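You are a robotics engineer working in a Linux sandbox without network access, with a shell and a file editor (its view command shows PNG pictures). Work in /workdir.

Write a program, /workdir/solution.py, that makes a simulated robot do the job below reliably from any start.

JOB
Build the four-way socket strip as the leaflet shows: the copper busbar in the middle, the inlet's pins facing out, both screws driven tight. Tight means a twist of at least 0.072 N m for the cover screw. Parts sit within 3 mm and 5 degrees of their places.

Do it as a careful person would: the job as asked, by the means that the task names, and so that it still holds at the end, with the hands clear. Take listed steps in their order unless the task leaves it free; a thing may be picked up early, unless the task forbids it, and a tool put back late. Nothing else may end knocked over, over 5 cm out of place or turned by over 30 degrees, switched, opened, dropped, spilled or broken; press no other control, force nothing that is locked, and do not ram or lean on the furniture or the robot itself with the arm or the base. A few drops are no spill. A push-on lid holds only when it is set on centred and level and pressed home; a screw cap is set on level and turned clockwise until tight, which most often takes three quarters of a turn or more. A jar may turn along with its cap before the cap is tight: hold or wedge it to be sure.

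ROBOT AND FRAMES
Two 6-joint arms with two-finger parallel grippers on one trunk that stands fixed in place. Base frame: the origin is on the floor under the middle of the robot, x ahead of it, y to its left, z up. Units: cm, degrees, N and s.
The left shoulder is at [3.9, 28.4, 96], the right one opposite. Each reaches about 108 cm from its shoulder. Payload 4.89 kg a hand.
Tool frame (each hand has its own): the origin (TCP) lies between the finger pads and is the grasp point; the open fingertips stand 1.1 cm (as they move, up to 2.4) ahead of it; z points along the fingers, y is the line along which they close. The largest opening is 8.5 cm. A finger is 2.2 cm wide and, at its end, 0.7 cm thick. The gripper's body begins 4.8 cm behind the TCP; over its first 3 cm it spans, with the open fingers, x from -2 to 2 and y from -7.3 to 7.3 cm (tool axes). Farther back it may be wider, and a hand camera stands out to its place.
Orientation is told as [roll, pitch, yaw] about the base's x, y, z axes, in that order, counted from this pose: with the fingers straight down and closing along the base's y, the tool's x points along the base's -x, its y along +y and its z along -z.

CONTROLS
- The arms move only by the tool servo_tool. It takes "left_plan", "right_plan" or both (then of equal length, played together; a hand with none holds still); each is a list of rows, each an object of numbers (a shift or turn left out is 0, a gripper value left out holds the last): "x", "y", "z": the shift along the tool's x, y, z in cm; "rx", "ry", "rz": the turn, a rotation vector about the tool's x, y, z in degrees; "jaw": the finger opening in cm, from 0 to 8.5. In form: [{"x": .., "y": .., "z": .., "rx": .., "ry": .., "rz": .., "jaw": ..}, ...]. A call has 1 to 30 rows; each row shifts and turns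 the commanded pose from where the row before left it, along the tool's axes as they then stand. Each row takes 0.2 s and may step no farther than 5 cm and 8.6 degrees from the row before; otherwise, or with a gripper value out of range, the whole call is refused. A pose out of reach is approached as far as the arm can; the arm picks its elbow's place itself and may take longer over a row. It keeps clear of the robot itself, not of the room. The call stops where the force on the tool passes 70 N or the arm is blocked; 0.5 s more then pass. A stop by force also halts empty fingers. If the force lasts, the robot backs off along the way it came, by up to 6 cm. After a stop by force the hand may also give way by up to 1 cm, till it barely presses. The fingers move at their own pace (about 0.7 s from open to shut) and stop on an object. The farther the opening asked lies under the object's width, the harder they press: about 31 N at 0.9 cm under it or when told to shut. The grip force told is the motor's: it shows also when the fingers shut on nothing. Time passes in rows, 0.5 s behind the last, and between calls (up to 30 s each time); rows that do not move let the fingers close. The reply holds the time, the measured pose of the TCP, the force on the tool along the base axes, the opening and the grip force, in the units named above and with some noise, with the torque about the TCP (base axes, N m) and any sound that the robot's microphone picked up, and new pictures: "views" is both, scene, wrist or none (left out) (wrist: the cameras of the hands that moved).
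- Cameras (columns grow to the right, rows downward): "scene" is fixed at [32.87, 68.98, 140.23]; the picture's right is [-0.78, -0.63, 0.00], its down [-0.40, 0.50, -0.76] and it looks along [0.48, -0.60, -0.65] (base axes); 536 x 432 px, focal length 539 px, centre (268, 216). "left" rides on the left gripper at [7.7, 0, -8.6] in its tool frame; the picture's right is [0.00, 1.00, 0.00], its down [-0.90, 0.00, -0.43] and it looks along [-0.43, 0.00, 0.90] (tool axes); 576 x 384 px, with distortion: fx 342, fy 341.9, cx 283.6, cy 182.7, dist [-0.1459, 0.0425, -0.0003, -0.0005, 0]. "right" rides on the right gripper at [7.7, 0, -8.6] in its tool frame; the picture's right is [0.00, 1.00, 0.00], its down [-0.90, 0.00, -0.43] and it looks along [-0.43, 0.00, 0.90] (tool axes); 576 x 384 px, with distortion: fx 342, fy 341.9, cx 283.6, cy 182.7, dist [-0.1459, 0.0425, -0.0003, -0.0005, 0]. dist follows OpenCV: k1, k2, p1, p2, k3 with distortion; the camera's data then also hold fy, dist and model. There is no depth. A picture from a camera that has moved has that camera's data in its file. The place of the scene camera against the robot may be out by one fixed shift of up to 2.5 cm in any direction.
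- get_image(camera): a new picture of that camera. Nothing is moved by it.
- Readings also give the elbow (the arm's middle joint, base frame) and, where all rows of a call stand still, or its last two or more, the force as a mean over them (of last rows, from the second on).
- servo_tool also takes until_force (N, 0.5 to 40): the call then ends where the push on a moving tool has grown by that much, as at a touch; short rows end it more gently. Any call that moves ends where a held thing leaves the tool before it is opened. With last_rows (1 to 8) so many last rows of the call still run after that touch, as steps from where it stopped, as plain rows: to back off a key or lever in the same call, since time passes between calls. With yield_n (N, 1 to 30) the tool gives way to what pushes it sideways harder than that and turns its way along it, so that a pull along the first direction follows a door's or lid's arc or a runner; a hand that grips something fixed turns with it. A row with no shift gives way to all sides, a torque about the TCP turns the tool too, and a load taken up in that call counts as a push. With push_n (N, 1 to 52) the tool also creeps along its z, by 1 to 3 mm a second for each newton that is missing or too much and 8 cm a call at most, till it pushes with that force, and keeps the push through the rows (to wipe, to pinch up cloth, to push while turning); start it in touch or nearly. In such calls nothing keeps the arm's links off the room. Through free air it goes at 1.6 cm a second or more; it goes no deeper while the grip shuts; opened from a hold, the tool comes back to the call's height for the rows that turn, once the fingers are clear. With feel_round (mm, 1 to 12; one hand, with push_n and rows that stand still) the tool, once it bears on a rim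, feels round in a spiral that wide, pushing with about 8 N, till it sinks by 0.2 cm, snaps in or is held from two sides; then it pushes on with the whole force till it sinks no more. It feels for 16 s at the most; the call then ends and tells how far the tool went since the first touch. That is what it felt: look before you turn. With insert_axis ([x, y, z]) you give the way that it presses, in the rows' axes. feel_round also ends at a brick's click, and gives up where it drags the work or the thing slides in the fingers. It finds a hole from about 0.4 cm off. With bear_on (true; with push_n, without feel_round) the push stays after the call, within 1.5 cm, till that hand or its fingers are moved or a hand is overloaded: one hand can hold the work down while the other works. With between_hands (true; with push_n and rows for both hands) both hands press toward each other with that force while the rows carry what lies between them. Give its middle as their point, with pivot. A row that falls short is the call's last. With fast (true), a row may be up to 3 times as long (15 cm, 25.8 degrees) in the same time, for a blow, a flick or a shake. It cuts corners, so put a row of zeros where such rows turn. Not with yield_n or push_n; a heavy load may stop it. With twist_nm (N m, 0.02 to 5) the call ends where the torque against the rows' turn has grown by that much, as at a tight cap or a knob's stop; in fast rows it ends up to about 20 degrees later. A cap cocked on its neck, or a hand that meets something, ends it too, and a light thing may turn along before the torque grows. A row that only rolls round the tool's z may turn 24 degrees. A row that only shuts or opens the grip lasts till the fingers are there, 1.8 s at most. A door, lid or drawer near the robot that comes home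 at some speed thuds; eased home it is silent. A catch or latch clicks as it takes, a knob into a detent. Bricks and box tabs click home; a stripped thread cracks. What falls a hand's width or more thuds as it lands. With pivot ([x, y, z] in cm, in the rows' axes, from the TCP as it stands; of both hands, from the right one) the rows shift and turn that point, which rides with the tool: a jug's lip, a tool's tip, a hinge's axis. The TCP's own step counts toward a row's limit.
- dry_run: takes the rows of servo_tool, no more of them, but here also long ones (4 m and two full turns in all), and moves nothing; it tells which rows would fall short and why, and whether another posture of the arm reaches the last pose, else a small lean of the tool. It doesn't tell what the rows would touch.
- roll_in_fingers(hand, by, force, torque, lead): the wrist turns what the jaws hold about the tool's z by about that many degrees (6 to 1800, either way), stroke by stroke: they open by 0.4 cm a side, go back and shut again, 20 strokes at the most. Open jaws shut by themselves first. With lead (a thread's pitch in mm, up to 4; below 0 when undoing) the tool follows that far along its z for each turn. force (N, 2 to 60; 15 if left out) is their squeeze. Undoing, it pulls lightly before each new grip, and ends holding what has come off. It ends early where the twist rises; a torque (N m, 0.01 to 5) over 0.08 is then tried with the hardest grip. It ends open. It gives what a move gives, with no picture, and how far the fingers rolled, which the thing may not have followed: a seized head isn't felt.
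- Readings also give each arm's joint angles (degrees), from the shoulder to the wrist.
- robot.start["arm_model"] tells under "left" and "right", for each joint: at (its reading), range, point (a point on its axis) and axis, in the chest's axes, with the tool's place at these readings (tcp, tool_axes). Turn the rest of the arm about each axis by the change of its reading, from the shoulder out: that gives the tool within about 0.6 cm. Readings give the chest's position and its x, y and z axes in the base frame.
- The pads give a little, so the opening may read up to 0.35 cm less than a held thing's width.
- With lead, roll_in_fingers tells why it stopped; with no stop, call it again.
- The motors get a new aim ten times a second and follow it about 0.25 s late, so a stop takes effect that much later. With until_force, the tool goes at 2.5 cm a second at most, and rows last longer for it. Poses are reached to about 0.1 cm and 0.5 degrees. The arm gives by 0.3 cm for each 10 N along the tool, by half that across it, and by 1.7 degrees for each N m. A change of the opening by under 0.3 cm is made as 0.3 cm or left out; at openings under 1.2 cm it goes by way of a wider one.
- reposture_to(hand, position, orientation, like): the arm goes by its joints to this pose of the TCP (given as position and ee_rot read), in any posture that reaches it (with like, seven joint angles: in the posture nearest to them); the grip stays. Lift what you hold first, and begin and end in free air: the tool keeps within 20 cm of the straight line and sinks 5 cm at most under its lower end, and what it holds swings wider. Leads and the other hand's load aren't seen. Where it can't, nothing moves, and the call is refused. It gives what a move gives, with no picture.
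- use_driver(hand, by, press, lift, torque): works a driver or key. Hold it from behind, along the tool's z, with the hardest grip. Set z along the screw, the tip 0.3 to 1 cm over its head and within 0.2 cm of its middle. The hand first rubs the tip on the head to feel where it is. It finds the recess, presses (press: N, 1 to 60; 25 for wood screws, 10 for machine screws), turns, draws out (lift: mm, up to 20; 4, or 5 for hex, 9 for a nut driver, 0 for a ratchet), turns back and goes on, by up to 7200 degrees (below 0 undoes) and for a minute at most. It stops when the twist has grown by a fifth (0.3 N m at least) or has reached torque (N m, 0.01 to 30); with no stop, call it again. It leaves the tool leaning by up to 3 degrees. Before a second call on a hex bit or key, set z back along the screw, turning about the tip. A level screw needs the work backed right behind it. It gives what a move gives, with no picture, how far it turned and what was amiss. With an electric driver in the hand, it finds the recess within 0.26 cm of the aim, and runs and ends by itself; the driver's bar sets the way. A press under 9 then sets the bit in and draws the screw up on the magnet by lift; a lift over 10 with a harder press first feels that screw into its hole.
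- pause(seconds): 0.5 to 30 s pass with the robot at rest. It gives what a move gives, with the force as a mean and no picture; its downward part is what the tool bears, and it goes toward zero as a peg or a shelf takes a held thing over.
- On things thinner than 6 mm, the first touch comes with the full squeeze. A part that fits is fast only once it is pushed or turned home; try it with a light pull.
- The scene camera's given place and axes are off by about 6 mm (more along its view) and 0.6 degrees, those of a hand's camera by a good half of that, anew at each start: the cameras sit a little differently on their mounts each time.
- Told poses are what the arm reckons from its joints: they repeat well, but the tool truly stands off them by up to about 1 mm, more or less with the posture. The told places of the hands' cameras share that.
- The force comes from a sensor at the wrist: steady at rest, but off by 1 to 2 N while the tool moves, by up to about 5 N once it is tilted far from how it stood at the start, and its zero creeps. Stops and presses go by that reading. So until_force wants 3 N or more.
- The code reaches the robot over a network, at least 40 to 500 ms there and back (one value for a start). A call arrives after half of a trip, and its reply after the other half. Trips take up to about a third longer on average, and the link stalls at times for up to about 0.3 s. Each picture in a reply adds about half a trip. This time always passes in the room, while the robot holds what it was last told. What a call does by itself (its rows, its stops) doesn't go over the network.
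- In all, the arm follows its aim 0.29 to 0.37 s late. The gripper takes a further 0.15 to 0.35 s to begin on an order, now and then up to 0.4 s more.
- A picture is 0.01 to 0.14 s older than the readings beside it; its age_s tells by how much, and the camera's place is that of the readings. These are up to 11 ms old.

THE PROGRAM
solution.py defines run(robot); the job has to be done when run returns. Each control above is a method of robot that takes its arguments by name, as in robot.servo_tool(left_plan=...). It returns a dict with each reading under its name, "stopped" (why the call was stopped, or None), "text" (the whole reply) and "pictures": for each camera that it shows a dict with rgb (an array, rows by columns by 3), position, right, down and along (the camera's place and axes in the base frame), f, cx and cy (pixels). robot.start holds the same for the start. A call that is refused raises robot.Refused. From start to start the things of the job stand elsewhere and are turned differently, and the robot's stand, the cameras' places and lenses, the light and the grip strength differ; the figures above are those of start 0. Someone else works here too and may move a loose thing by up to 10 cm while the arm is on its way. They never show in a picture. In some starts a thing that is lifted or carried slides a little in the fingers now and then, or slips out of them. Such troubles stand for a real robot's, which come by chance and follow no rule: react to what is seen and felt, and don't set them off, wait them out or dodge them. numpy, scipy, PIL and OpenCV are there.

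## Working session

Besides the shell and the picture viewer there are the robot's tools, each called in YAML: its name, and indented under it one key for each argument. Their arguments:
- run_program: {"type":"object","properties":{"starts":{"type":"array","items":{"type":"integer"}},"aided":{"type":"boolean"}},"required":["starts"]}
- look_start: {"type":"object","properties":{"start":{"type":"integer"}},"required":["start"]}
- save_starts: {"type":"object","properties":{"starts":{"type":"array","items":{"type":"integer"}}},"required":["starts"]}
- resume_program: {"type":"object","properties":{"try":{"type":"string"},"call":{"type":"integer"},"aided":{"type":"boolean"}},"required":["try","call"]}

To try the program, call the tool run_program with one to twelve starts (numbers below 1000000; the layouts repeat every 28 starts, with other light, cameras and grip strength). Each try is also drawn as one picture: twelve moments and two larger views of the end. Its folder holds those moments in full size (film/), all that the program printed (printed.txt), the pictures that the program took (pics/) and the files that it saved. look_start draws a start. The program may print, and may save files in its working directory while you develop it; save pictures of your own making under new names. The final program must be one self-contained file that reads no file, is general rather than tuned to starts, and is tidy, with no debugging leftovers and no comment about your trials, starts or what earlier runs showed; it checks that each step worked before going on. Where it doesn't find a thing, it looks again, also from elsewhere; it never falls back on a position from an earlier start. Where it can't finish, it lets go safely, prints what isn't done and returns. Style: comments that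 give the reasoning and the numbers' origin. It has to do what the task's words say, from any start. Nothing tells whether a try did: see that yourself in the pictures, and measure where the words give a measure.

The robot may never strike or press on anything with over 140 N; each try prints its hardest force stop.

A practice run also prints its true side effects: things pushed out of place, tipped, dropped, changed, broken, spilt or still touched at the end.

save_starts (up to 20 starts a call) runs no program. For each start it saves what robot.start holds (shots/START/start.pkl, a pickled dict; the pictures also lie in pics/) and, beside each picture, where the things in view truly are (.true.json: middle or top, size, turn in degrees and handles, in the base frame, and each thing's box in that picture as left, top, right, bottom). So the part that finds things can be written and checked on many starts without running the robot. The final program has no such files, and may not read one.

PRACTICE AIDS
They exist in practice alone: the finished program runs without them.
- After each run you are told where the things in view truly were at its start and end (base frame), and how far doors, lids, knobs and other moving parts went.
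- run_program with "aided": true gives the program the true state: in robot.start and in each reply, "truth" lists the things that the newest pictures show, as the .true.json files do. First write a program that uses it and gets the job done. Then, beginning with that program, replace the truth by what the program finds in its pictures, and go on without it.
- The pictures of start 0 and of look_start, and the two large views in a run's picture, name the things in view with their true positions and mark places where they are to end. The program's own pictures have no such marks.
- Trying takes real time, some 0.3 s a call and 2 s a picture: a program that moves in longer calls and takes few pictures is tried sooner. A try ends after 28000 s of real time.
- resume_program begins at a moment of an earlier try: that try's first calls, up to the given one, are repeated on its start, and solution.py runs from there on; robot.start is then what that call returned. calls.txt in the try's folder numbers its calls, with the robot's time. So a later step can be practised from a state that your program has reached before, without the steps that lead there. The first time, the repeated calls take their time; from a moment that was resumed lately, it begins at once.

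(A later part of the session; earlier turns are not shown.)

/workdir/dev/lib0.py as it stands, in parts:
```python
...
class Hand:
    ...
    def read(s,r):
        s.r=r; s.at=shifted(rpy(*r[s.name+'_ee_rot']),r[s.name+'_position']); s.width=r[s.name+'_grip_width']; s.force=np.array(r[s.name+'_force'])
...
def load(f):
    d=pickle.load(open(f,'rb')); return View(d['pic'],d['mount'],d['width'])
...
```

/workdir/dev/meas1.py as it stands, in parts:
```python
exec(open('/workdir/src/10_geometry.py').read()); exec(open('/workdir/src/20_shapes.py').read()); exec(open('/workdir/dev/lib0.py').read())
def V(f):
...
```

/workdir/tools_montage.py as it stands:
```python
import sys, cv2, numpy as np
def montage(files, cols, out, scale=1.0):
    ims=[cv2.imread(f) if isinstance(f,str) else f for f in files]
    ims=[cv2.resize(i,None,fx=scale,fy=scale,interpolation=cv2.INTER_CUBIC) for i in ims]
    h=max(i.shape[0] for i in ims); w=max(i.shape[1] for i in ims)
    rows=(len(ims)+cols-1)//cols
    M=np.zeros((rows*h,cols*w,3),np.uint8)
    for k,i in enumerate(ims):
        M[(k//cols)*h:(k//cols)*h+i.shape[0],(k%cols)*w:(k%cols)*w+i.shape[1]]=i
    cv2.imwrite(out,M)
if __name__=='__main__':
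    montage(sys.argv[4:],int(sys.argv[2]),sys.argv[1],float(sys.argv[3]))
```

```bash
cd /workdir; cp src/20_shapes.py dev/shapes0.py; sed -i "s#/workdir/src/20_shapes.py#/workdir/dev/shapes0.py#" dev/meas1.py
cat > src/10_geometry.py <<'E'
import itertools
import math

import cv2
import numpy as np
from scipy import ndimage
from scipy.spatial import ConvexHull
from scipy.spatial.transform import Rotation

# ---------------------------------------------------------------------------------------------
# Poses: 4 x 4 matrices, lengths in cm, angles in degrees
# ---------------------------------------------------------------------------------------------

AXES = X, Y, UP = np.eye(3)
FINGERS_DOWN = np.diag([-1.0, 1.0, -1.0, 1.0])  # the tool's axes at roll = pitch = yaw = 0


def pose(shift=(0, 0, 0), turn=(0, 0, 0)):
    """The pose with this origin and this rotation vector."""
    T = np.eye(4)
    T[:3, :3] = cv2.Rodrigues(np.radians(np.array(turn, float)))[0]
    T[:3, 3] = shift
    return T


def flat(x, y, z, yaw=0.0):
    return pose((x, y, z), (0, 0, yaw))


def framed(x, y, z, origin):
    """The pose with these axes, made exactly square."""
    T = pose(origin)
    left, _, right = np.linalg.svd(np.c_[x, y, z])
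    T[:3, :3] = left @ right
    return T


def inverse(T):
    undone = np.eye(4)
    undone[:3, :3] = T[:3, :3].T
    undone[:3, 3] = -T[:3, :3].T @ T[:3, 3]
    return undone


def apply(T, points):
    return np.asarray(points, float) @ T[:3, :3].T + T[:3, 3]


def shifted(T, by):
    """T moved along the axes of the frame that it is given in."""
    return pose(by) @ T


def raised(T, by):
    return shifted(T, by * UP)


def turned(T, turn, about):
    """T turned by a rotation vector about a point, both in the frame that it is given in."""
    return pose(about, turn) @ pose(-np.asarray(about)) @ T


def rotvec(T):
    return Rotation.from_matrix(T[:3, :3]).as_rotvec(degrees=True)


def yaw_of(T):
    return math.degrees(math.atan2(T[1, 0], T[0, 0]))


def wrap(angle, period=360.0):
    return (angle + period / 2) % period - period / 2


def length(v):
    return np.linalg.norm(v, axis=-1)


def unit(v):
    v = np.asarray(v, float)
    return v / np.maximum(length(v), 1e-9)[..., None]


def angle_between(a, b):
    return math.degrees(math.acos(np.clip(unit(a) @ unit(b), -1, 1)))


def turn_between(a, b):
    """The shortest rotation vector that takes direction a to direction b."""
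    axis = np.cross(a, b)
    return angle_between(a, b) * (unit(axis) if length(axis) > 1e-6 else X)
E
cat > src/20_shapes.py <<'E'


# ---------------------------------------------------------------------------------------------
# Colours
# ---------------------------------------------------------------------------------------------

# A colour is told relative to the bench's green mat around it, which cancels the light and the
# camera's cast: (log red/green, log blue/green, log brightness). Each paint is a line through
# this space, measured from faces in shadow to faces in glare, and a tolerance of its hue.
PAINTS = {
    "mat": (0.07, [(0, 0, -0.7), (0, 0, 0.1), (0.04, 0.02, 0.3)]),
    "black": (0.09, [(0.07, 0.05, -1.9), (0.1, 0.05, -1.1), (0.35, 0.16, -0.9), (0.35, 0.16, -0.1)]),
    "grey": (0.06, [(0.25, 0.15, -0.7), (0.31, 0.2, -0.2), (0.32, 0.18, 0.6)]),
    "white": (0.07, [(0.22, 0.12, -0.1), (0.33, 0.16, 0.6), (0.33, 0.14, 1.2)]),
    "steel": (0.07, [(0.2, 0.09, -0.5), (0.25, 0.12, 0.2), (0.33, 0.15, 0.8)]),
    "cream": (0.06, [(0.3, -0.05, -0.3), (0.35, -0.03, 0.2), (0.44, 0.01, 0.65), (0.41, 0.03, 1.0)]),
    "brass": (0.11, [(0.85, -1.15, -1.1), (0.75, -0.75, -0.7), (0.35, -0.65, -0.6), (0.55, -0.45, 0.2),
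                     (0.4, -0.27, 0.8)]),
    "copper": (0.10, [(1.2, -0.6, -1.1), (0.68, -0.43, -0.9), (0.95, -0.3, -0.1), (0.72, -0.15, 0.3),
                      (0.6, -0.12, 0.7)]),
    "wood": (0.10, [(0.6, -0.5, -1.5), (0.95, -0.3, -0.7), (0.75, -0.14, -0.2), (0.62, -0.04, 0.05)]),
    "red": (0.15, [(1.9, 0, -1.4), (1.4, -0.04, -0.8), (1.8, 0.05, -0.2), (1.3, 0.11, 0.25), (1.0, 0.1, 0.45)]),
    "orange": (0.12, [(1.0, -1.4, -0.6), (0.91, -1.15, 0.15), (0.85, -0.7, 0.45), (0.75, -0.42, 0.65)]),
    "yellow": (0.15, [(0.62, -2.0, -0.9), (0.62, -1.7, -0.1), (0.55, -0.7, 0.55)]),
    "blue": (0.14, [(-0.45, 0.62, -1.1), (-0.45, 0.65, -0.5), (-0.2, 0.62, 0.15), (0, 0.52, 0.5)]),
    "green": (0.12, [(-0.95, -0.53, -1.1), (-0.85, -0.52, -0.55), (-0.5, -0.38, -0.05), (-0.3, -0.25, 0.2)]),
}
PAINT_NUMBER = {name: number for number, name in enumerate(PAINTS)}
COLOUR_LOW, COLOUR_STEP, COLOUR_CELLS = np.array([-1.3, -2.2, -2.0]), np.array([0.04, 0.04, 0.1]), (88, 80, 34)


def paint_table():
    """How well each cell of the colour space goes with each paint, from 0 to 1."""
    cells = COLOUR_LOW + COLOUR_STEP * np.indices(COLOUR_CELLS).reshape(3, -1).T
    table = []
    for hue_tolerance, line in PAINTS.values():
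        scale = 1 / np.array([hue_tolerance, hue_tolerance, 0.15])
        nearest = np.inf
        for a, b in zip(line * scale, line[1:] * scale):
            along = np.clip((cells * scale - a) @ (b - a) / length(b - a) ** 2, 0, 1)
            nearest = np.minimum(nearest, length(cells * scale - a - along[:, None] * (b - a)))
        table.append(1 / (1 + (nearest / 1.6) ** 4))
    return np.array(table, np.float32)


PAINT_TABLE = paint_table()


# ---------------------------------------------------------------------------------------------
# Shapes, built of upright prisms
# ---------------------------------------------------------------------------------------------


def oblong(sx, sy, x=0.0, y=0.0):
    return np.array([[-sx, -sy], [sx, -sy], [sx, sy], [-sx, sy]]) / 2 + (x, y)


def disc(diameter, x=0.0, y=0.0, corners=20):
    angle = np.arange(corners) * 2 * np.pi / corners
    return diameter / 2 * np.c_[np.cos(angle), np.sin(angle)] + (x, y)


def sides(outline):
    """Start, end and outward normal of each side of an anticlockwise outline."""
    ends = np.roll(outline, -1, axis=0)
    along = unit(ends - outline)
    return list(zip(outline, ends, np.c_[along[:, 1], -along[:, 0], np.zeros(len(along))]))


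class Solid:
    """A body of prisms, each (outline, height of foot, height of top, ...)."""

    def __init__(self, prisms):
        self.planes, self.corners = [], []
        for outline, foot, top, *_ in prisms:
            normals = np.array([normal for _, _, normal in sides(outline)])
            self.planes.append((np.vstack([normals, UP, -UP]),
                                np.r_[(normals[:, :2] * outline).sum(1), top, -foot]))
            self.corners.append(np.array([[*corner, z] for z in (foot, top) for corner in outline]))
        self.hull = np.vstack(self.corners)
        self.middle = (self.hull.min(0) + self.hull.max(0)) / 2
        self.radius = length(self.hull - self.middle).max()

    def contains(self, points):
        return np.any([(points @ normals.T < offsets).all(1) for normals, offsets in self.planes], axis=0)

    def hides(self, points, eye):
        """Which lines of sight from `points` to `eye` pass through the body."""
        hidden = np.zeros(len(points), bool)
        sight = unit(eye - points)
        near = np.flatnonzero(length(np.cross(self.middle - points, sight)) < self.radius)
        for normals, offsets in self.planes if len(near) else ():
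            gap = offsets - 0.02 - points[near] @ normals.T
            rate = (eye - points[near]) @ normals.T + 1e-12
            enter = np.where(rate < 0, gap / rate, 0).max(1)
            leave = np.where(rate > 0, gap / rate, 1).min(1)
            hidden[near] |= np.maximum(enter, 0) < np.minimum(leave, 1)
        return hidden


class Shape(Solid):
    """A painted body with points along its edges. A hole is (outline, height of its rim)."""

    SPACING = 0.1

    def __init__(self, prisms, holes=()):
        super().__init__(prisms)
        edges = []
        for outline, foot, top, paint in prisms:
            walls = sides(outline)
            for k, (a, b, out) in enumerate(walls):
                edges += self._edge([*a, top], [*b, top], out, UP, paint)
                edges += self._edge([*a, foot], [*b, foot], out, -UP, paint)
                edges += self._edge([*a, foot], [*a, top], out, walls[k - 1][2], paint, smooth=len(walls) > 8)
        for outline, rim in holes:
            for a, b, out in sides(outline):
                edges += self._edge([*a, rim], [*b, rim], UP, UP, prisms[0][3], brighter=out)
        edges = np.array(edges)
        points, _, face1, face2 = np.split(edges[:, :12], 4, axis=1)
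        # Where two prisms join, an edge of one is no edge of the whole.
        edges = edges[~self.contains(points + 0.02 * face1 - 0.01 * face2)
                      & ~self.contains(points + 0.02 * face2 - 0.01 * face1)]
        self.points, self.tangents, self.face1, self.face2, self.brighter = np.split(edges[:, :15], 5, axis=1)
        self.smooth, self.paint = edges[:, 15] > 0, edges[:, 16].astype(int)
        self.rank = np.arange(len(edges)) * 0.618034 % 1  # thins the points out evenly from afar

    def _edge(self, a, b, face1, face2, paint, smooth=False, brighter=(0, 0, 0)):
        a, b = np.array(a, float), np.array(b, float)
        count = max(1, round(length(b - a) / self.SPACING))
        rest = np.r_[unit(b - a), face1, face2, brighter, smooth, PAINT_NUMBER[paint]]
        return [np.r_[a + (k + 0.5) / count * (b - a), rest] for k in range(count)]

    def facing(self, eye, share):
        """That share of the edge points which face `eye`, and which of them lie on an outline."""
        sight = eye - self.points
        front1, front2 = (sight * self.face1).sum(1) > 0, (sight * self.face2).sum(1) > 0
        outline = front1 != front2
        index = np.flatnonzero(np.where(self.smooth, outline, front1 | front2) & (self.rank < share))
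        index = index[~self.hides(self.points[index], eye)]
        return index, outline[index]
E
cat > src/30_kinds.py <<'E'


# ---------------------------------------------------------------------------------------------
# The things of the job. Sizes were measured in close-up pictures; the origin is the middle of
# the foot, and x runs along the strip, away from the inlet.
# ---------------------------------------------------------------------------------------------


class Kind(Shape):
    """A sort of thing.

    period:  the turn about its z after which it is the same again
    tipped:  the sides on which it may come to lie besides its foot
    handles: where it may be gripped, each (middle, size, axes along which the fingers close);
             by default its first prism, either way
    """

    def __init__(self, name, prisms, holes=(), period=180, tipped=(), handles=None):
        super().__init__(prisms, holes)
        self.name, self.period, self.paints = name, period, sorted({PAINT_NUMBER[p[3]] for p in prisms})
        low, high = self.corners[0].min(0), self.corners[0].max(0)
        self.handles = handles or [((low + high) / 2, high - low, (0, 1))]
        self.rests = [np.eye(4)] + [self._resting_on(side) for side in tipped]

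    def _resting_on(self, side):
        """Its pose over the origin when it lies on the stable face nearest to that side."""
        faces = ConvexHull(self.hull).equations
        depth = faces[:, :3] @ self.middle + faces[:, 3]
        under = self.middle - depth[:, None] * faces[:, :3]
        stable = faces[(under @ faces[:, :3].T + faces[:, 3] < 0.02).all(1), :3]
        T = pose(turn=turn_between(stable[np.argmax(stable @ side)], -UP))
        return shifted(T, -np.r_[apply(T, self.middle)[:2], apply(T, self.hull)[:, 2].min()])


SOCKETS = (-1.8, 2.6, 7.0, 11.4)
SCREW_HOLES = (-6.2, 14.8)
PLATE_TOP, POCKET_FLOOR, RECESS_FLOOR, BLOCK_TOP = 1.0, 0.4, 2.0, 5.2
ANY_SIDE = (X, Y, UP)

BASE = Kind(
    "base", [(oblong(32, 5.4), 0, PLATE_TOP, "grey")] + [(disc(1.2, x), PLATE_TOP, 3.4, "grey") for x in SCREW_HOLES],
    [(outline, PLATE_TOP) for outline in
     [oblong(1.66, 2.86, -15), oblong(1.46, 1.26, -12.2, 1.3), oblong(1.46, 1.66, -12.2, -1.3),
      oblong(2.26, 3.06, -9.2), disc(1.26, -6.2, -1.7)]
     + [oblong(14.26, 0.66, 4.8, y) for y in (-1.4, 0, 1.4)]
     + [oblong(3.06, 0.36, x, y) for x in SOCKETS for y in (-2.2, 2.2)]]
    + [(disc(0.44, x), 3.4) for x in SCREW_HOLES],
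    period=360, handles=[((x, 0, 0.5), (3, 5.4, 1), (1,)) for x in (0, -3, 3)])
COPPER, BRASS = [Kind(
    f"{metal} busbar",
    [(oblong(14.2, 0.22), 0, 1.6, metal)] + [(oblong(1, 0.6, x), 0, 1.6, metal) for x in (-6.6, -2.2, 2.2, 6.6)],
    tipped=(Y,), handles=[((x, 0, 0.8), (2.4, 0.22, 1.6), (1, 2)) for x in (0, -4.4, 4.4)])
    for metal in ("copper", "brass")]
INSERT = Kind(
    "insert", [(oblong(4, 4.7), 1.8, 2.3, "black")] + [(oblong(3, 0.3, 0, y), 0, 1.8, "black") for y in (-2.2, 2.2)],
    [(oblong(2.66, 3.06), 2.3)] + [(oblong(0.7, 0.22, 0, y), RECESS_FLOOR) for y in (-1.1, 0, 1.1)],
    tipped=ANY_SIDE, handles=[((0, 0, 1.15), (3, 4.7, 2.3), (1,)), ((0, 0, 2.05), (4, 4.7, 0.5), (0,))])
SHUTTER = Kind("shutter", [(oblong(2.6, 3), 0, 0.9, "red")], tipped=(X, Y))
SURGE_BLOCK = Kind("surge block", [(oblong(1.4, 1.2), 0, 2.2, "blue")], tipped=(X, Y))
CUTOUT = Kind("cutout", [(oblong(1.4, 1.6), 0, 2.6, "cream"), (disc(0.7), 2.6, 3.7, "red")], tipped=(X, Y))
LENS = Kind("pilot lens", [(disc(1.2), 0, 2.3, "green"), (disc(0.76), 2.3, 3.5, "green")], period=30, tipped=(X,))
ROCKER = Kind("rocker", [(oblong(2.2, 3), 0, 3.1, "black"), (oblong(1.7, 2.5), 3.1, 3.8, "orange")], tipped=ANY_SIDE)
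INLET = Kind(  # its pins are on the -x face, and its three brass tabs on top lie toward +x
    "inlet", [(oblong(1.6, 2.8), 0, 2.4, "black")] + [(oblong(0.5, 0.2, 0.35, y), 2.4, 2.45, "brass")
                                                     for y in (-0.75, 0, 0.75)],
    period=360, tipped=(X, -X, Y, -Y, UP))
COVER = Kind(
    "cover", [(oblong(32.4, 5.8), 0, 2.95, "white")],
    [(outline, 2.95) for outline in
     [oblong(2.3, 3.08, -9.2), disc(0.86, -12.2, -1.3), disc(0.92, -6.2, -1.7)] + [disc(0.5, x) for x in SCREW_HOLES]
     + [oblong(0.75, 0.26, x, y) for x in SOCKETS for y in (-1.1, 0, 1.1)]],
    period=360, tipped=(Y, -Y, UP), handles=[((x, 0, 1.5), (3, 5.8, 2.9), (1,)) for x in (0, -5, 5, -10, 10)])
SCREW = Kind("screw", [(disc(0.68), 1.9, 2.27, "steel"), (disc(0.35), 0, 1.9, "steel")], period=30, tipped=(X,))
DRIVER = Kind(  # the origin is its tip
    "screwdriver", [(disc(2.56, corners=6), 8.7, 14.1, "yellow"), (disc(1.9), 6.9, 8.1, "black"),
                    (disc(0.5), 0.3, 6.9, "steel")],
    period=60, tipped=(Y,), handles=[((0, 0, 11.6), (2.2, 2.22, 5.4), (1,))])
DRIVER_BLOCK = Kind("screwdriver's block", [(oblong(6.8, 6.8), 0, BLOCK_TOP, "wood")], [(disc(0.56), BLOCK_TOP)],
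                    period=90)
SCREW_BLOCK = Kind("screw block", [(oblong(9, 5), 0, 1.2, "wood")], [(disc(0.45, x), 1.2) for x in (-2.25, 2.25)])
RACK = Kind("busbar rack", [(oblong(16.6, 10.4), 0, 1.0, "wood")])
E
cat > src/40_views.py <<'E'


# ---------------------------------------------------------------------------------------------
# Seeing: models are laid over the hand cameras' pictures and pulled onto the edges there
# ---------------------------------------------------------------------------------------------

# Spreads (shifts, then turns) by which a fit may move a thing.
ON_BENCH = (1, 1, 0.01, 0.01, 0.01, 20)
ANY_HEIGHT = (1, 1, 0.5, 0.01, 0.01, 20)
ANY_POSE = (1, 1, 1, 15, 15, 20)


def tip_reach(opening):
    """How far the fingertips stand ahead of the TCP; they swing on links 5.7 cm long."""
    return 2.4 - 5.7 + math.sqrt(5.7 ** 2 - ((opening - 1.3) / 2) ** 2)


def finger_boxes(opening, margin=0.0):
    """Pads, their backings, knuckles and links in the tool frame, as the other hand sees them."""
    tip = tip_reach(opening)
    boxes = [(2.2, 0, 0.7, 3.75, 0), (1.6, 0.7, 1.35, 3.75, 0.55), (3, 0, 3.3, 6, 3.7), (4, 1, 3.9, 11, 5.6)]
    return [(oblong(width + 2 * margin, outer - inner + 2 * margin, 0, side * (opening + inner + outer) / 2),
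             tip - back - margin, tip - front + margin)
            for width, inner, outer, back, front in boxes for side in (-1, 1)]


class View:
    """A picture of a hand's camera."""

    def __init__(self, picture, hand):
        self.picture, self.hand = picture, hand
        self.told = framed(picture["right"], picture["down"], picture["along"], picture["position"])
        self.tool = self.told @ inverse(hand.told_mount)
        self.fingers = Solid(finger_boxes(hand.opening, 0.15) + [(oblong(4.4, 9), -9, -4.4)])
        self.image = cv2.GaussianBlur(picture["rgb"].astype(np.float32), (0, 0), 0.7)
        self.height, self.width = self.image.shape[:2]
        self.colours = self._colour_cells()

    def _colour_cells(self):
        red, green, blue = np.moveaxis(np.log(self.image + 8), 2, 0)
        colour = np.dstack([red - green, blue - green, (red + green + blue) / 3])
        mat = (colour[..., 0] < -0.2) & (colour[..., 1] < 0.1) & (green > 3.6)
        usual = np.median(colour[mat], axis=0) if mat.sum() > 500 else np.array([-0.35, -0.14, 4.5])
        mat &= (np.abs(colour - usual) < (0.15, 0.1, 0.8)).all(2)
        # Shadows and glare change slowly over the bench, so the mat's brightness is taken locally.
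        sums = cv2.blur(np.dstack([mat * (colour[..., 2] - usual[2]), mat]), (121, 121))
        colour -= usual
        colour[..., 2] -= sums[..., 0] / (sums[..., 1] + 0.02)
        cell = np.round((colour - COLOUR_LOW) / COLOUR_STEP).astype(int)
        return np.ravel_multi_index(np.moveaxis(cell, 2, 0), COLOUR_CELLS, mode="clip").astype(np.int32)

    @property
    def camera(self):
        return self.told @ self.hand.mount_error

    def pixels(self, points):
        seen = apply(inverse(self.camera), points)
        x, y = np.moveaxis(seen[..., :2] / np.maximum(seen[..., 2:], 0.1), -1, 0)
        k1, k2, p1, p2, k3 = self.picture["dist"]
        r = np.minimum(x * x + y * y, 2.0)  # the lens model only holds as far as the corners
        radial = 1 + r * (k1 + r * (k2 + r * k3))
        u = x * radial + 2 * p1 * x * y + p2 * (r + 2 * x * x)
        v = y * radial + 2 * p2 * x * y + p1 * (r + 2 * y * y)
        return np.stack([self.picture["f"] * u + self.picture["cx"], self.picture["fy"] * v + self.picture["cy"]], -1)

    def shows(self, points, others=()):
        """Which points lie in the picture with neither the fingers nor `others` in front."""
        pixels = self.pixels(points)
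        shown = ((pixels > 4) & (pixels < (self.width - 5, self.height - 5))).all(1)
        for solid, T in [(self.fingers, self.tool), *others]:
            back = inverse(T)
            shown[shown] = ~solid.hides(apply(back, points[shown]), apply(back, self.camera[:3, 3]))
        return shown

    def paint_at(self, pixels, paint):
        u, v = np.moveaxis(np.round(pixels).astype(int), -1, 0)
        return PAINT_TABLE[paint, self.colours[np.clip(v, 0, self.height - 1), np.clip(u, 0, self.width - 1)]]


class Edges:
    """The edge points of a shape that one view shows, about three pixels apart."""

    def __init__(self, view, shape, T, others=()):
        self.view, self.shape = view, shape
        eye = apply(inverse(T), view.camera[:3, 3])
        self.pixels_per_cm = view.picture["f"] / length(eye - shape.middle)
        index, outline = shape.facing(eye, self.pixels_per_cm * shape.SPACING / 2.5)
        shown = view.shows(apply(T, shape.points[index]), others)
        self.index, self.outline = index[shown], outline[shown]

    def match(self, T, reach, by_paint=False):
        """Seeks each point's edge up to `reach` pixels across it.

        By paint, only the outline is sought, as the place where the thing's colour ends: that is
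        coarse, but is not led astray by other edges. Returns the points, the pixels that each moves
        across its edge per cm of shift, the pixels that it has to move, and how sure that is.
        """
        view, shape, index = self.view, self.shape, self.index
        points = apply(T, shape.points[index])
        at = view.pixels(points)
        rates = np.stack([view.pixels(points + 0.01 * axis) - at for axis in AXES], -1) / 0.01 @ T[:3, :3]
        along = unit(np.einsum("npk,nk->np", rates, shape.tangents[index]))
        across = np.c_[-along[:, 1], along[:, 0]]
        rate = np.einsum("npk,np->nk", rates, across)
        outward = np.where(self.outline[:, None], (shape.face1 + shape.face2)[index], shape.brighter[index])
        side = np.sign((rate * outward).sum(1))[:, None]
        steps = np.arange(-reach - 1, reach + 1.1, 0.5)
        lines = at[:, None] + steps[:, None] * across[:, None]
        lines = np.stack([lines + k * along[:, None] for k in (-1, 0, 1)]).astype(np.float32)
        paint = shape.paint[index, None]
        self.painted = view.paint_at(at[:, None] - side[..., None] * across[:, None] * [[0.8], [1.6], [2.6]], paint).max(1)
        if by_paint:
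            profile = ndimage.gaussian_filter1d(view.paint_at(lines, paint).mean(0), 1.5, axis=1)
            slope = np.maximum(-side * (profile[:, 2:] - profile[:, :-2]), 0) * self.outline[:, None] * 50
        else:
            profile = sum(cv2.remap(view.image, line, None, cv2.INTER_CUBIC) for line in lines) / 3
            change = profile[:, 2:] - profile[:, :-2]
            hole = (side != 0) & ~self.outline[:, None]  # a hole is darker than its rim
            slope = np.where(hole, np.maximum(side * change.sum(2) / math.sqrt(3), 0), length(change))
        before, slope, after, steps = slope[:, :-2], slope[:, 1:-1], slope[:, 2:], steps[2:-2]
        peak = (slope >= before) & (slope > after)
        best = np.arange(len(index)), np.argmax(peak * np.sqrt(slope) * np.exp(-0.5 * (steps / reach) ** 2), axis=1)
        between = 0.5 * (before - after)[best] / np.minimum((before - 2 * slope + after)[best], -1e-6)
        sure = peak[best] * np.clip((slope[best] - 2) / 8, 0, 1)  # the grain makes slopes of about 2
        return points, rate @ T[:3, :3].T, steps[best[1]] + 0.5 * np.clip(between, -1, 1), sure


def pose_rates(points, rate, frame):
    """Pixels per cm and per degree when the points shift and turn in the given frame."""
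    turn = np.radians(np.cross(points - frame[:3, 3], rate))
    return np.hstack([rate @ frame[:3, :3], turn @ frame[:3, :3]])


def robust_step(rates, misses, sure, reach, spread, so_far):
    """Least squares that discounts stray edges and holds the sum of the steps to `spread`."""
    stiffness = 1 / np.square(spread)
    step = np.zeros(len(spread))
    for _ in range(5):
        weight = sure / (1 + ((misses - rates @ step) / (0.25 * reach)) ** 2)
        step = np.linalg.solve(rates.T @ (rates * weight[:, None]) + np.diag(stiffness),
                               rates.T @ (weight * misses) - stiffness * so_far)
    return step


def fit(shape, T, views, spread=ON_BENCH, others=(), doubt=0.0, axes=np.eye(4)):
    """The pose near T in which the shape lies on the pictures' edges, and how well, from 0 to 1.

    `doubt` is how many cm T may be off; `spread` is told along `axes`.
    """
    rounds = [(doubt * share, True) for share in (1, 1, 0.6, 0.4) if doubt]
    rounds += [(0.15, False), (0.1, False), (0, False), (0, False)]
    so_far, edges = np.zeros(6), []
    for number, (slack, by_paint) in enumerate(rounds):
        if number % 2 == 0:
            edges = [e for e in (Edges(view, shape, T, others) for view in views) if len(e.index) > 8]
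        if not edges:
            return T, 0.0
        reach = max(2, min(25, round(slack * max(e.pixels_per_cm for e in edges))))
        points, rate, misses, sure = map(np.concatenate, zip(*[e.match(T, reach, by_paint) for e in edges]))
        frame = shifted(axes, apply(T, shape.middle) - axes[:3, 3])
        step = robust_step(pose_rates(points, rate, frame), misses, sure, reach, spread, so_far)
        T = frame @ pose(step[:3], step[3:]) @ inverse(frame) @ T
        so_far += step
    outline = np.concatenate([e.outline for e in edges])
    found = sure / (1 + (misses / 0.9) ** 4)
    painted = np.concatenate([e.painted for e in edges])
    return T, float(np.average(np.where(outline, found * painted, found), weights=np.where(outline, 1, 0.5)))


def top_view(views, points, paints):
    """For a grid of points, the least and the greatest sign of these paints in any view."""
    flat_points = points.reshape(-1, 3)
    signs = np.full((len(views), len(flat_points)), np.nan, np.float32)
    for sign, view in zip(signs, views):
        shown = view.shows(flat_points)
        pixels = view.pixels(flat_points[shown])
        sign[shown] = np.max([view.paint_at(pixels, paint) for paint in paints], axis=0)
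    return signs.reshape(-1, *points.shape[:-1])


def likely_places(kind, rest, views, area, floor, count):
    """Poses at which the bench, seen from above, shows a patch of that kind's size and colour."""
    corners = apply(rest, kind.hull)
    size = np.ptp(corners, axis=0)
    cell = 0.2 if size[:2].min() < 1.5 else 0.3 if size[:2].min() < 5 else 0.5
    grid = np.stack(np.meshgrid(np.arange(*area[0], cell), np.arange(*area[1], cell), indexing="ij"), -1)
    level = apply(rest, kind.corners[0])[:, 2].max()
    points = np.dstack([grid, floor(grid) + level - 0.1])
    signs = top_view(views, points, kind.paints)
    seen = np.isfinite(signs).sum(0)
    patch = (np.nansum(signs, 0) / np.maximum(seen, 1) + np.nan_to_num(np.fmin.reduce(signs))).astype(np.float32) / 2
    half = int(length(size[:2]) / 2 / cell) + 4
    offsets = cell * np.stack(np.mgrid[-half:half + 1, -half:half + 1], -1)
    yaws = np.linspace(0, 180, max(6, int(3 * size[:2].max())), endpoint=False)
    answers = []
    for yaw in yaws:
        outside = (np.abs(offsets @ flat(0, 0, 0, yaw)[:2, :2]) - size[:2] / 2).max(2) / cell
        inner, rim = np.clip(0.5 - outside, 0, 1), (outside > 1) & (outside < 3.5)
        answers.append(cv2.filter2D(patch, -1, inner / inner.sum() - 0.7 * rim / rim.sum()))
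    answer = np.max(answers, 0)
    peaks = np.argwhere((answer == ndimage.maximum_filter(answer, int(1.5 / cell) | 1)) & (answer > 0.1))
    peaks = sorted(map(tuple, peaks), key=lambda peak: -answer[peak])[:count]
    return [flat(*grid[peak], floor(grid[peak]), yaws[np.argmax([a[peak] for a in answers])]) for peak in peaks]


def search(kind, rests, views, area, floor, count, others=(), spread=ON_BENCH):
    """The best fit at each likely place, as (quality, pose), best first."""
    fits = []
    for rest in rests:
        size = np.ptp(apply(rest, kind.hull), axis=0)[:2]
        period = kind.period if rest is kind.rests[0] else 360
        step = 180 if size.max() > 1.7 * size.min() else 45
        for place in likely_places(kind, rest, views, area, floor, count):
            near = sorted((view for view in views if view.shows(apply(place, [UP]))[0]),
                          key=lambda view: length(view.camera[:3, 3] - place[:3, 3]))[:3]
            fits += [fit(kind, place @ flat(0, 0, 0, yaw) @ rest, near, spread, others, doubt=0.8)[::-1]
                     for yaw in range(0, period, step)]
    best = []
    for quality, T in sorted(fits, key=lambda found: -found[0]):
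        if not any(overlap(kind, T, kind, other) for _, other in best):
            best.append((quality, T))
    return best


def overlap(kind, T, other_kind, other_T):
    """Do two things claim the same patch of the bench?"""
    a, b = (cv2.convexHull(apply(P, k.hull)[:, :2].astype(np.float32)) for k, P in ((kind, T), (other_kind, other_T)))
    return cv2.intersectConvexConvex(a, b)[0] > 0.25 * min(cv2.contourArea(a), cv2.contourArea(b))
E
cat > dev/off.py <<'E'
import sys,glob,pickle,json,time; sys.path.insert(0,'/workdir')
from tools_montage import montage
for f in sorted(glob.glob('/workdir/src/*.py')): exec(compile(open(f).read(),f,'exec'))
np.set_printoptions(suppress=True,precision=2,linewidth=200)
_st=pickle.load(open('/workdir/shots/0/start.pkl','rb'))
class FH:
    def __init__(s,name,D=None,opening=8.5):
        p=_st['pictures'][name]; s.name=name; s.opening=opening
        s.told_mount=inverse(shifted(FINGERS_DOWN,_st[name+'_position']))@framed(p['right'],p['down'],p['along'],p['position']); s.mount_error=np.eye(4) if D is None else D
CALS=pickle.load(open('/workdir/tmp/cals.pkl','rb'))
def survey(s,cal=True):
    out=[]
    for h in ('left','right'):
        H=FH(h,CALS[s,h] if cal else None); out+=[View(pickle.load(open(f'/workdir/survey/{s}/{h}_{k}.pkl','rb'))['pic'],H) for k in range(4)]
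    return out
def truth(s): return json.load(open(f'/workdir/shots/{s}/pics/000_scene.true.json'))['things']
def fmt(T): return np.round(np.r_[T[:3,3],rotvec(T)],2).tolist()
def draw(v,items,scale=2,gamma=.7):
    im=cv2.resize(v.picture['rgb'][:,:,::-1],None,fx=scale,fy=scale,interpolation=cv2.INTER_CUBIC); im=np.clip(255*(im/255.)**gamma,0,255).astype(np.uint8)
    for shape,T in items:
        e=Edges(v,shape,T,[o for o in items if o[1] is not T])
        for u in v.pixels(apply(T,shape.points[e.index])): cv2.circle(im,tuple(int(round(a)) for a in ((u+.5)*scale-.5)*16),10,(0,255,255),-1,cv2.LINE_AA,4)
    return im
def crop(v,items,half=40,scale=3):
    u=v.pixels(apply(items[0][1],items[0][0].middle))*scale
    return cv2.getRectSubPix(draw(v,items,scale),(2*half*scale,2*half*scale),(float(u[0]),float(u[1])))
E
cat > dev/t1.py <<'E'
exec(open('/workdir/dev/off.py').read())
floor=lambda g:np.full(np.shape(g)[:-1],74.)
for s in map(int,sys.argv[1:]):
    vs=survey(s); others=[]; print('== layout',s)
    for kind,n in ((BASE,1),(COVER,1),(DRIVER_BLOCK,1),(RACK,1),(SCREW_BLOCK,1),(COPPER,1),(BRASS,2),(INSERT,4),(SHUTTER,4),(ROCKER,1),(INLET,1),(CUTOUT,1),(SURGE_BLOCK,1),(LENS,1),(SCREW,2)):
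        t=time.time(); r=search(kind,kind.rests[1:] if kind is SCREW else kind.rests[:1],vs,((54,114),(-70,58)),floor,n+4,others,ANY_HEIGHT if 'busbar' in kind.name and kind is not RACK else ON_BENCH)
        print(f'{kind.name:20s}{time.time()-t:4.1f}s',' | '.join(f'{q:.2f} {T[0,3]:.1f},{T[1,3]:.1f},{T[2,3]-74:.1f},{yaw_of(T):.0f}' for q,T in r[:n+2]))
        others+=[(kind,T) for q,T in r[:n]]
E
python3 dev/t1.py 0 3
```

```text
== layout 0
base                 1.6s 0.92 76.9,6.6,-0.0,-95 | 0.16 73.6,5.3,0.0,-75 | 0.09 83.2,19.8,0.0,-175
cover                0.9s 0.88 88.0,6.1,0.0,88 | 0.28 76.3,5.8,-0.0,85 | 0.28 76.3,5.8,-0.0,-95
screwdriver's block  0.5s 0.39 79.1,-39.0,-0.0,82 | 0.37 66.8,41.3,-0.0,-1 | 0.25 67.3,33.5,0.0,-2
busbar rack          1.3s 0.53 67.9,37.6,-0.0,89
screw block          0.4s 0.63 70.6,41.2,-0.0,89 | 0.58 87.9,-23.0,0.0,90 | 0.50 68.4,31.8,-0.0,-2
copper busbar        2.0s 0.56 85.8,28.8,0.1,176 | 0.21 72.2,36.6,0.8,89 | 0.18 70.9,37.8,0.3,88
brass busbar         1.8s 0.80 64.5,37.7,0.3,89 | 0.76 68.1,37.6,0.3,89 | 0.41 65.0,39.5,-0.7,87 | 0.18 67.2,40.8,-0.1,65
insert               1.6s 0.57 80.8,46.1,-0.0,137 | 0.55 68.8,16.4,-0.0,9 | 0.55 94.5,35.2,-0.0,-29 | 0.52 84.9,36.0,-0.0,-0 | 0.19 53.2,-49.6,-0.0,90 | 0.18 53.5,46.7,-0.0,1
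shutter              1.5s 0.76 62.6,7.9,0.0,-85 | 0.76 105.0,-25.4,-0.0,86 | 0.75 105.0,-25.4,-0.0,86 | 0.68 76.5,-22.0,0.0,-64 | 0.64 67.9,-41.9,-0.0,148 | 0.32 113.8,-41.4,0.0,91
rocker               1.5s 0.20 80.1,46.4,0.0,133 | 0.18 85.4,35.2,-0.0,-1 | 0.17 94.2,34.5,0.0,-152
inlet                1.0s 0.47 82.2,46.8,-0.0,-133 | 0.35 95.2,36.5,-0.0,60 | 0.34 85.4,37.4,-0.0,89
cutout               1.9s 0.72 81.6,-24.0,-0.0,177 | 0.13 110.6,-42.5,-0.0,48 | 0.12 104.2,-24.6,-0.0,91
surge block          1.9s 0.71 62.7,-6.9,-0.0,128 | 0.36 113.1,-33.1,0.0,-132 | 0.29 111.8,-31.6,0.0,-136
pilot lens           1.4s 0.62 68.6,-17.5,0.0,60
screw                1.6s 0.91 84.7,-10.0,0.2,146 | 0.78 85.2,10.1,0.2,147 | 0.74 93.4,-1.3,0.2,4 | 0.73 85.3,12.6,0.2,-28
== layout 3
base                 1.5s 0.92 76.9,-21.5,0.0,-89 | 0.13 81.1,-20.4,0.0,117 | 0.10 63.7,-5.9,-0.0,170
cover                1.0s 0.93 88.2,-17.7,0.0,-93 | 0.32 114.0,11.3,-0.0,-178 | 0.27 76.3,-21.2,-0.0,-89
screwdriver's block  0.5s 0.40 93.3,-54.5,0.0,3 | 0.24 75.3,17.1,0.0,19 | 0.18 85.0,-42.5,0.0,0
busbar rack          1.1s 0.60 77.6,13.1,-0.0,109 | 0.11 93.6,-54.8,0.0,2
screw block          0.4s 0.65 87.9,-43.0,0.0,90 | 0.53 73.9,15.8,-0.0,110 | 0.40 77.3,16.9,-0.0,109
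copper busbar        1.9s 0.81 81.3,14.4,0.4,109 | 0.19 90.0,-45.7,0.1,90 | 0.18 90.0,-44.8,0.2,90
brass busbar         1.9s 0.89 74.5,12.0,0.4,109 | 0.88 77.9,13.2,0.4,109
insert               1.5s 0.66 64.2,23.6,0.0,38 | 0.63 91.6,9.3,-0.0,4 | 0.63 91.6,9.3,-0.0,4 | 0.62 65.6,2.0,-0.0,-19 | 0.62 65.6,2.0,-0.0,160 | 0.60 65.3,-6.2,-0.0,-17
shutter              1.1s 0.89 66.7,-62.6,0.0,41 | 0.78 62.1,-36.6,-0.0,126 | 0.74 101.1,-36.6,0.0,127 | 0.69 67.6,-30.3,0.0,115 | 0.25 113.6,-61.6,-0.0,5 | 0.10 114.0,52.1,0.0,-1
rocker               1.2s 0.26 65.0,22.7,-0.0,126 | 0.22 65.4,-5.5,0.0,73 | 0.22 64.7,-6.5,-0.0,164
inlet                0.8s 0.32 63.2,24.8,0.0,129 | 0.32 66.6,3.3,-0.0,-110 | 0.31 65.6,0.4,-0.0,72
cutout               1.8s 0.24 67.1,-61.5,-0.0,-116 | 0.21 65.7,-62.6,0.0,-76 | 0.15 61.2,-36.2,0.0,146
surge block          1.8s 0.75 69.5,-40.9,-0.0,-147 | 0.72 69.5,-40.9,-0.0,34 | 0.26 111.6,-51.2,-0.0,-159
pilot lens           1.4s 0.64 76.4,-53.0,-0.0,56
screw                1.6s 0.72 84.4,-33.6,0.2,147 | 0.08 55.5,-66.1,0.2,-126 | 0.07 53.3,-66.2,0.2,55 | 0.00 78.8,-7.7,0.2,143
```

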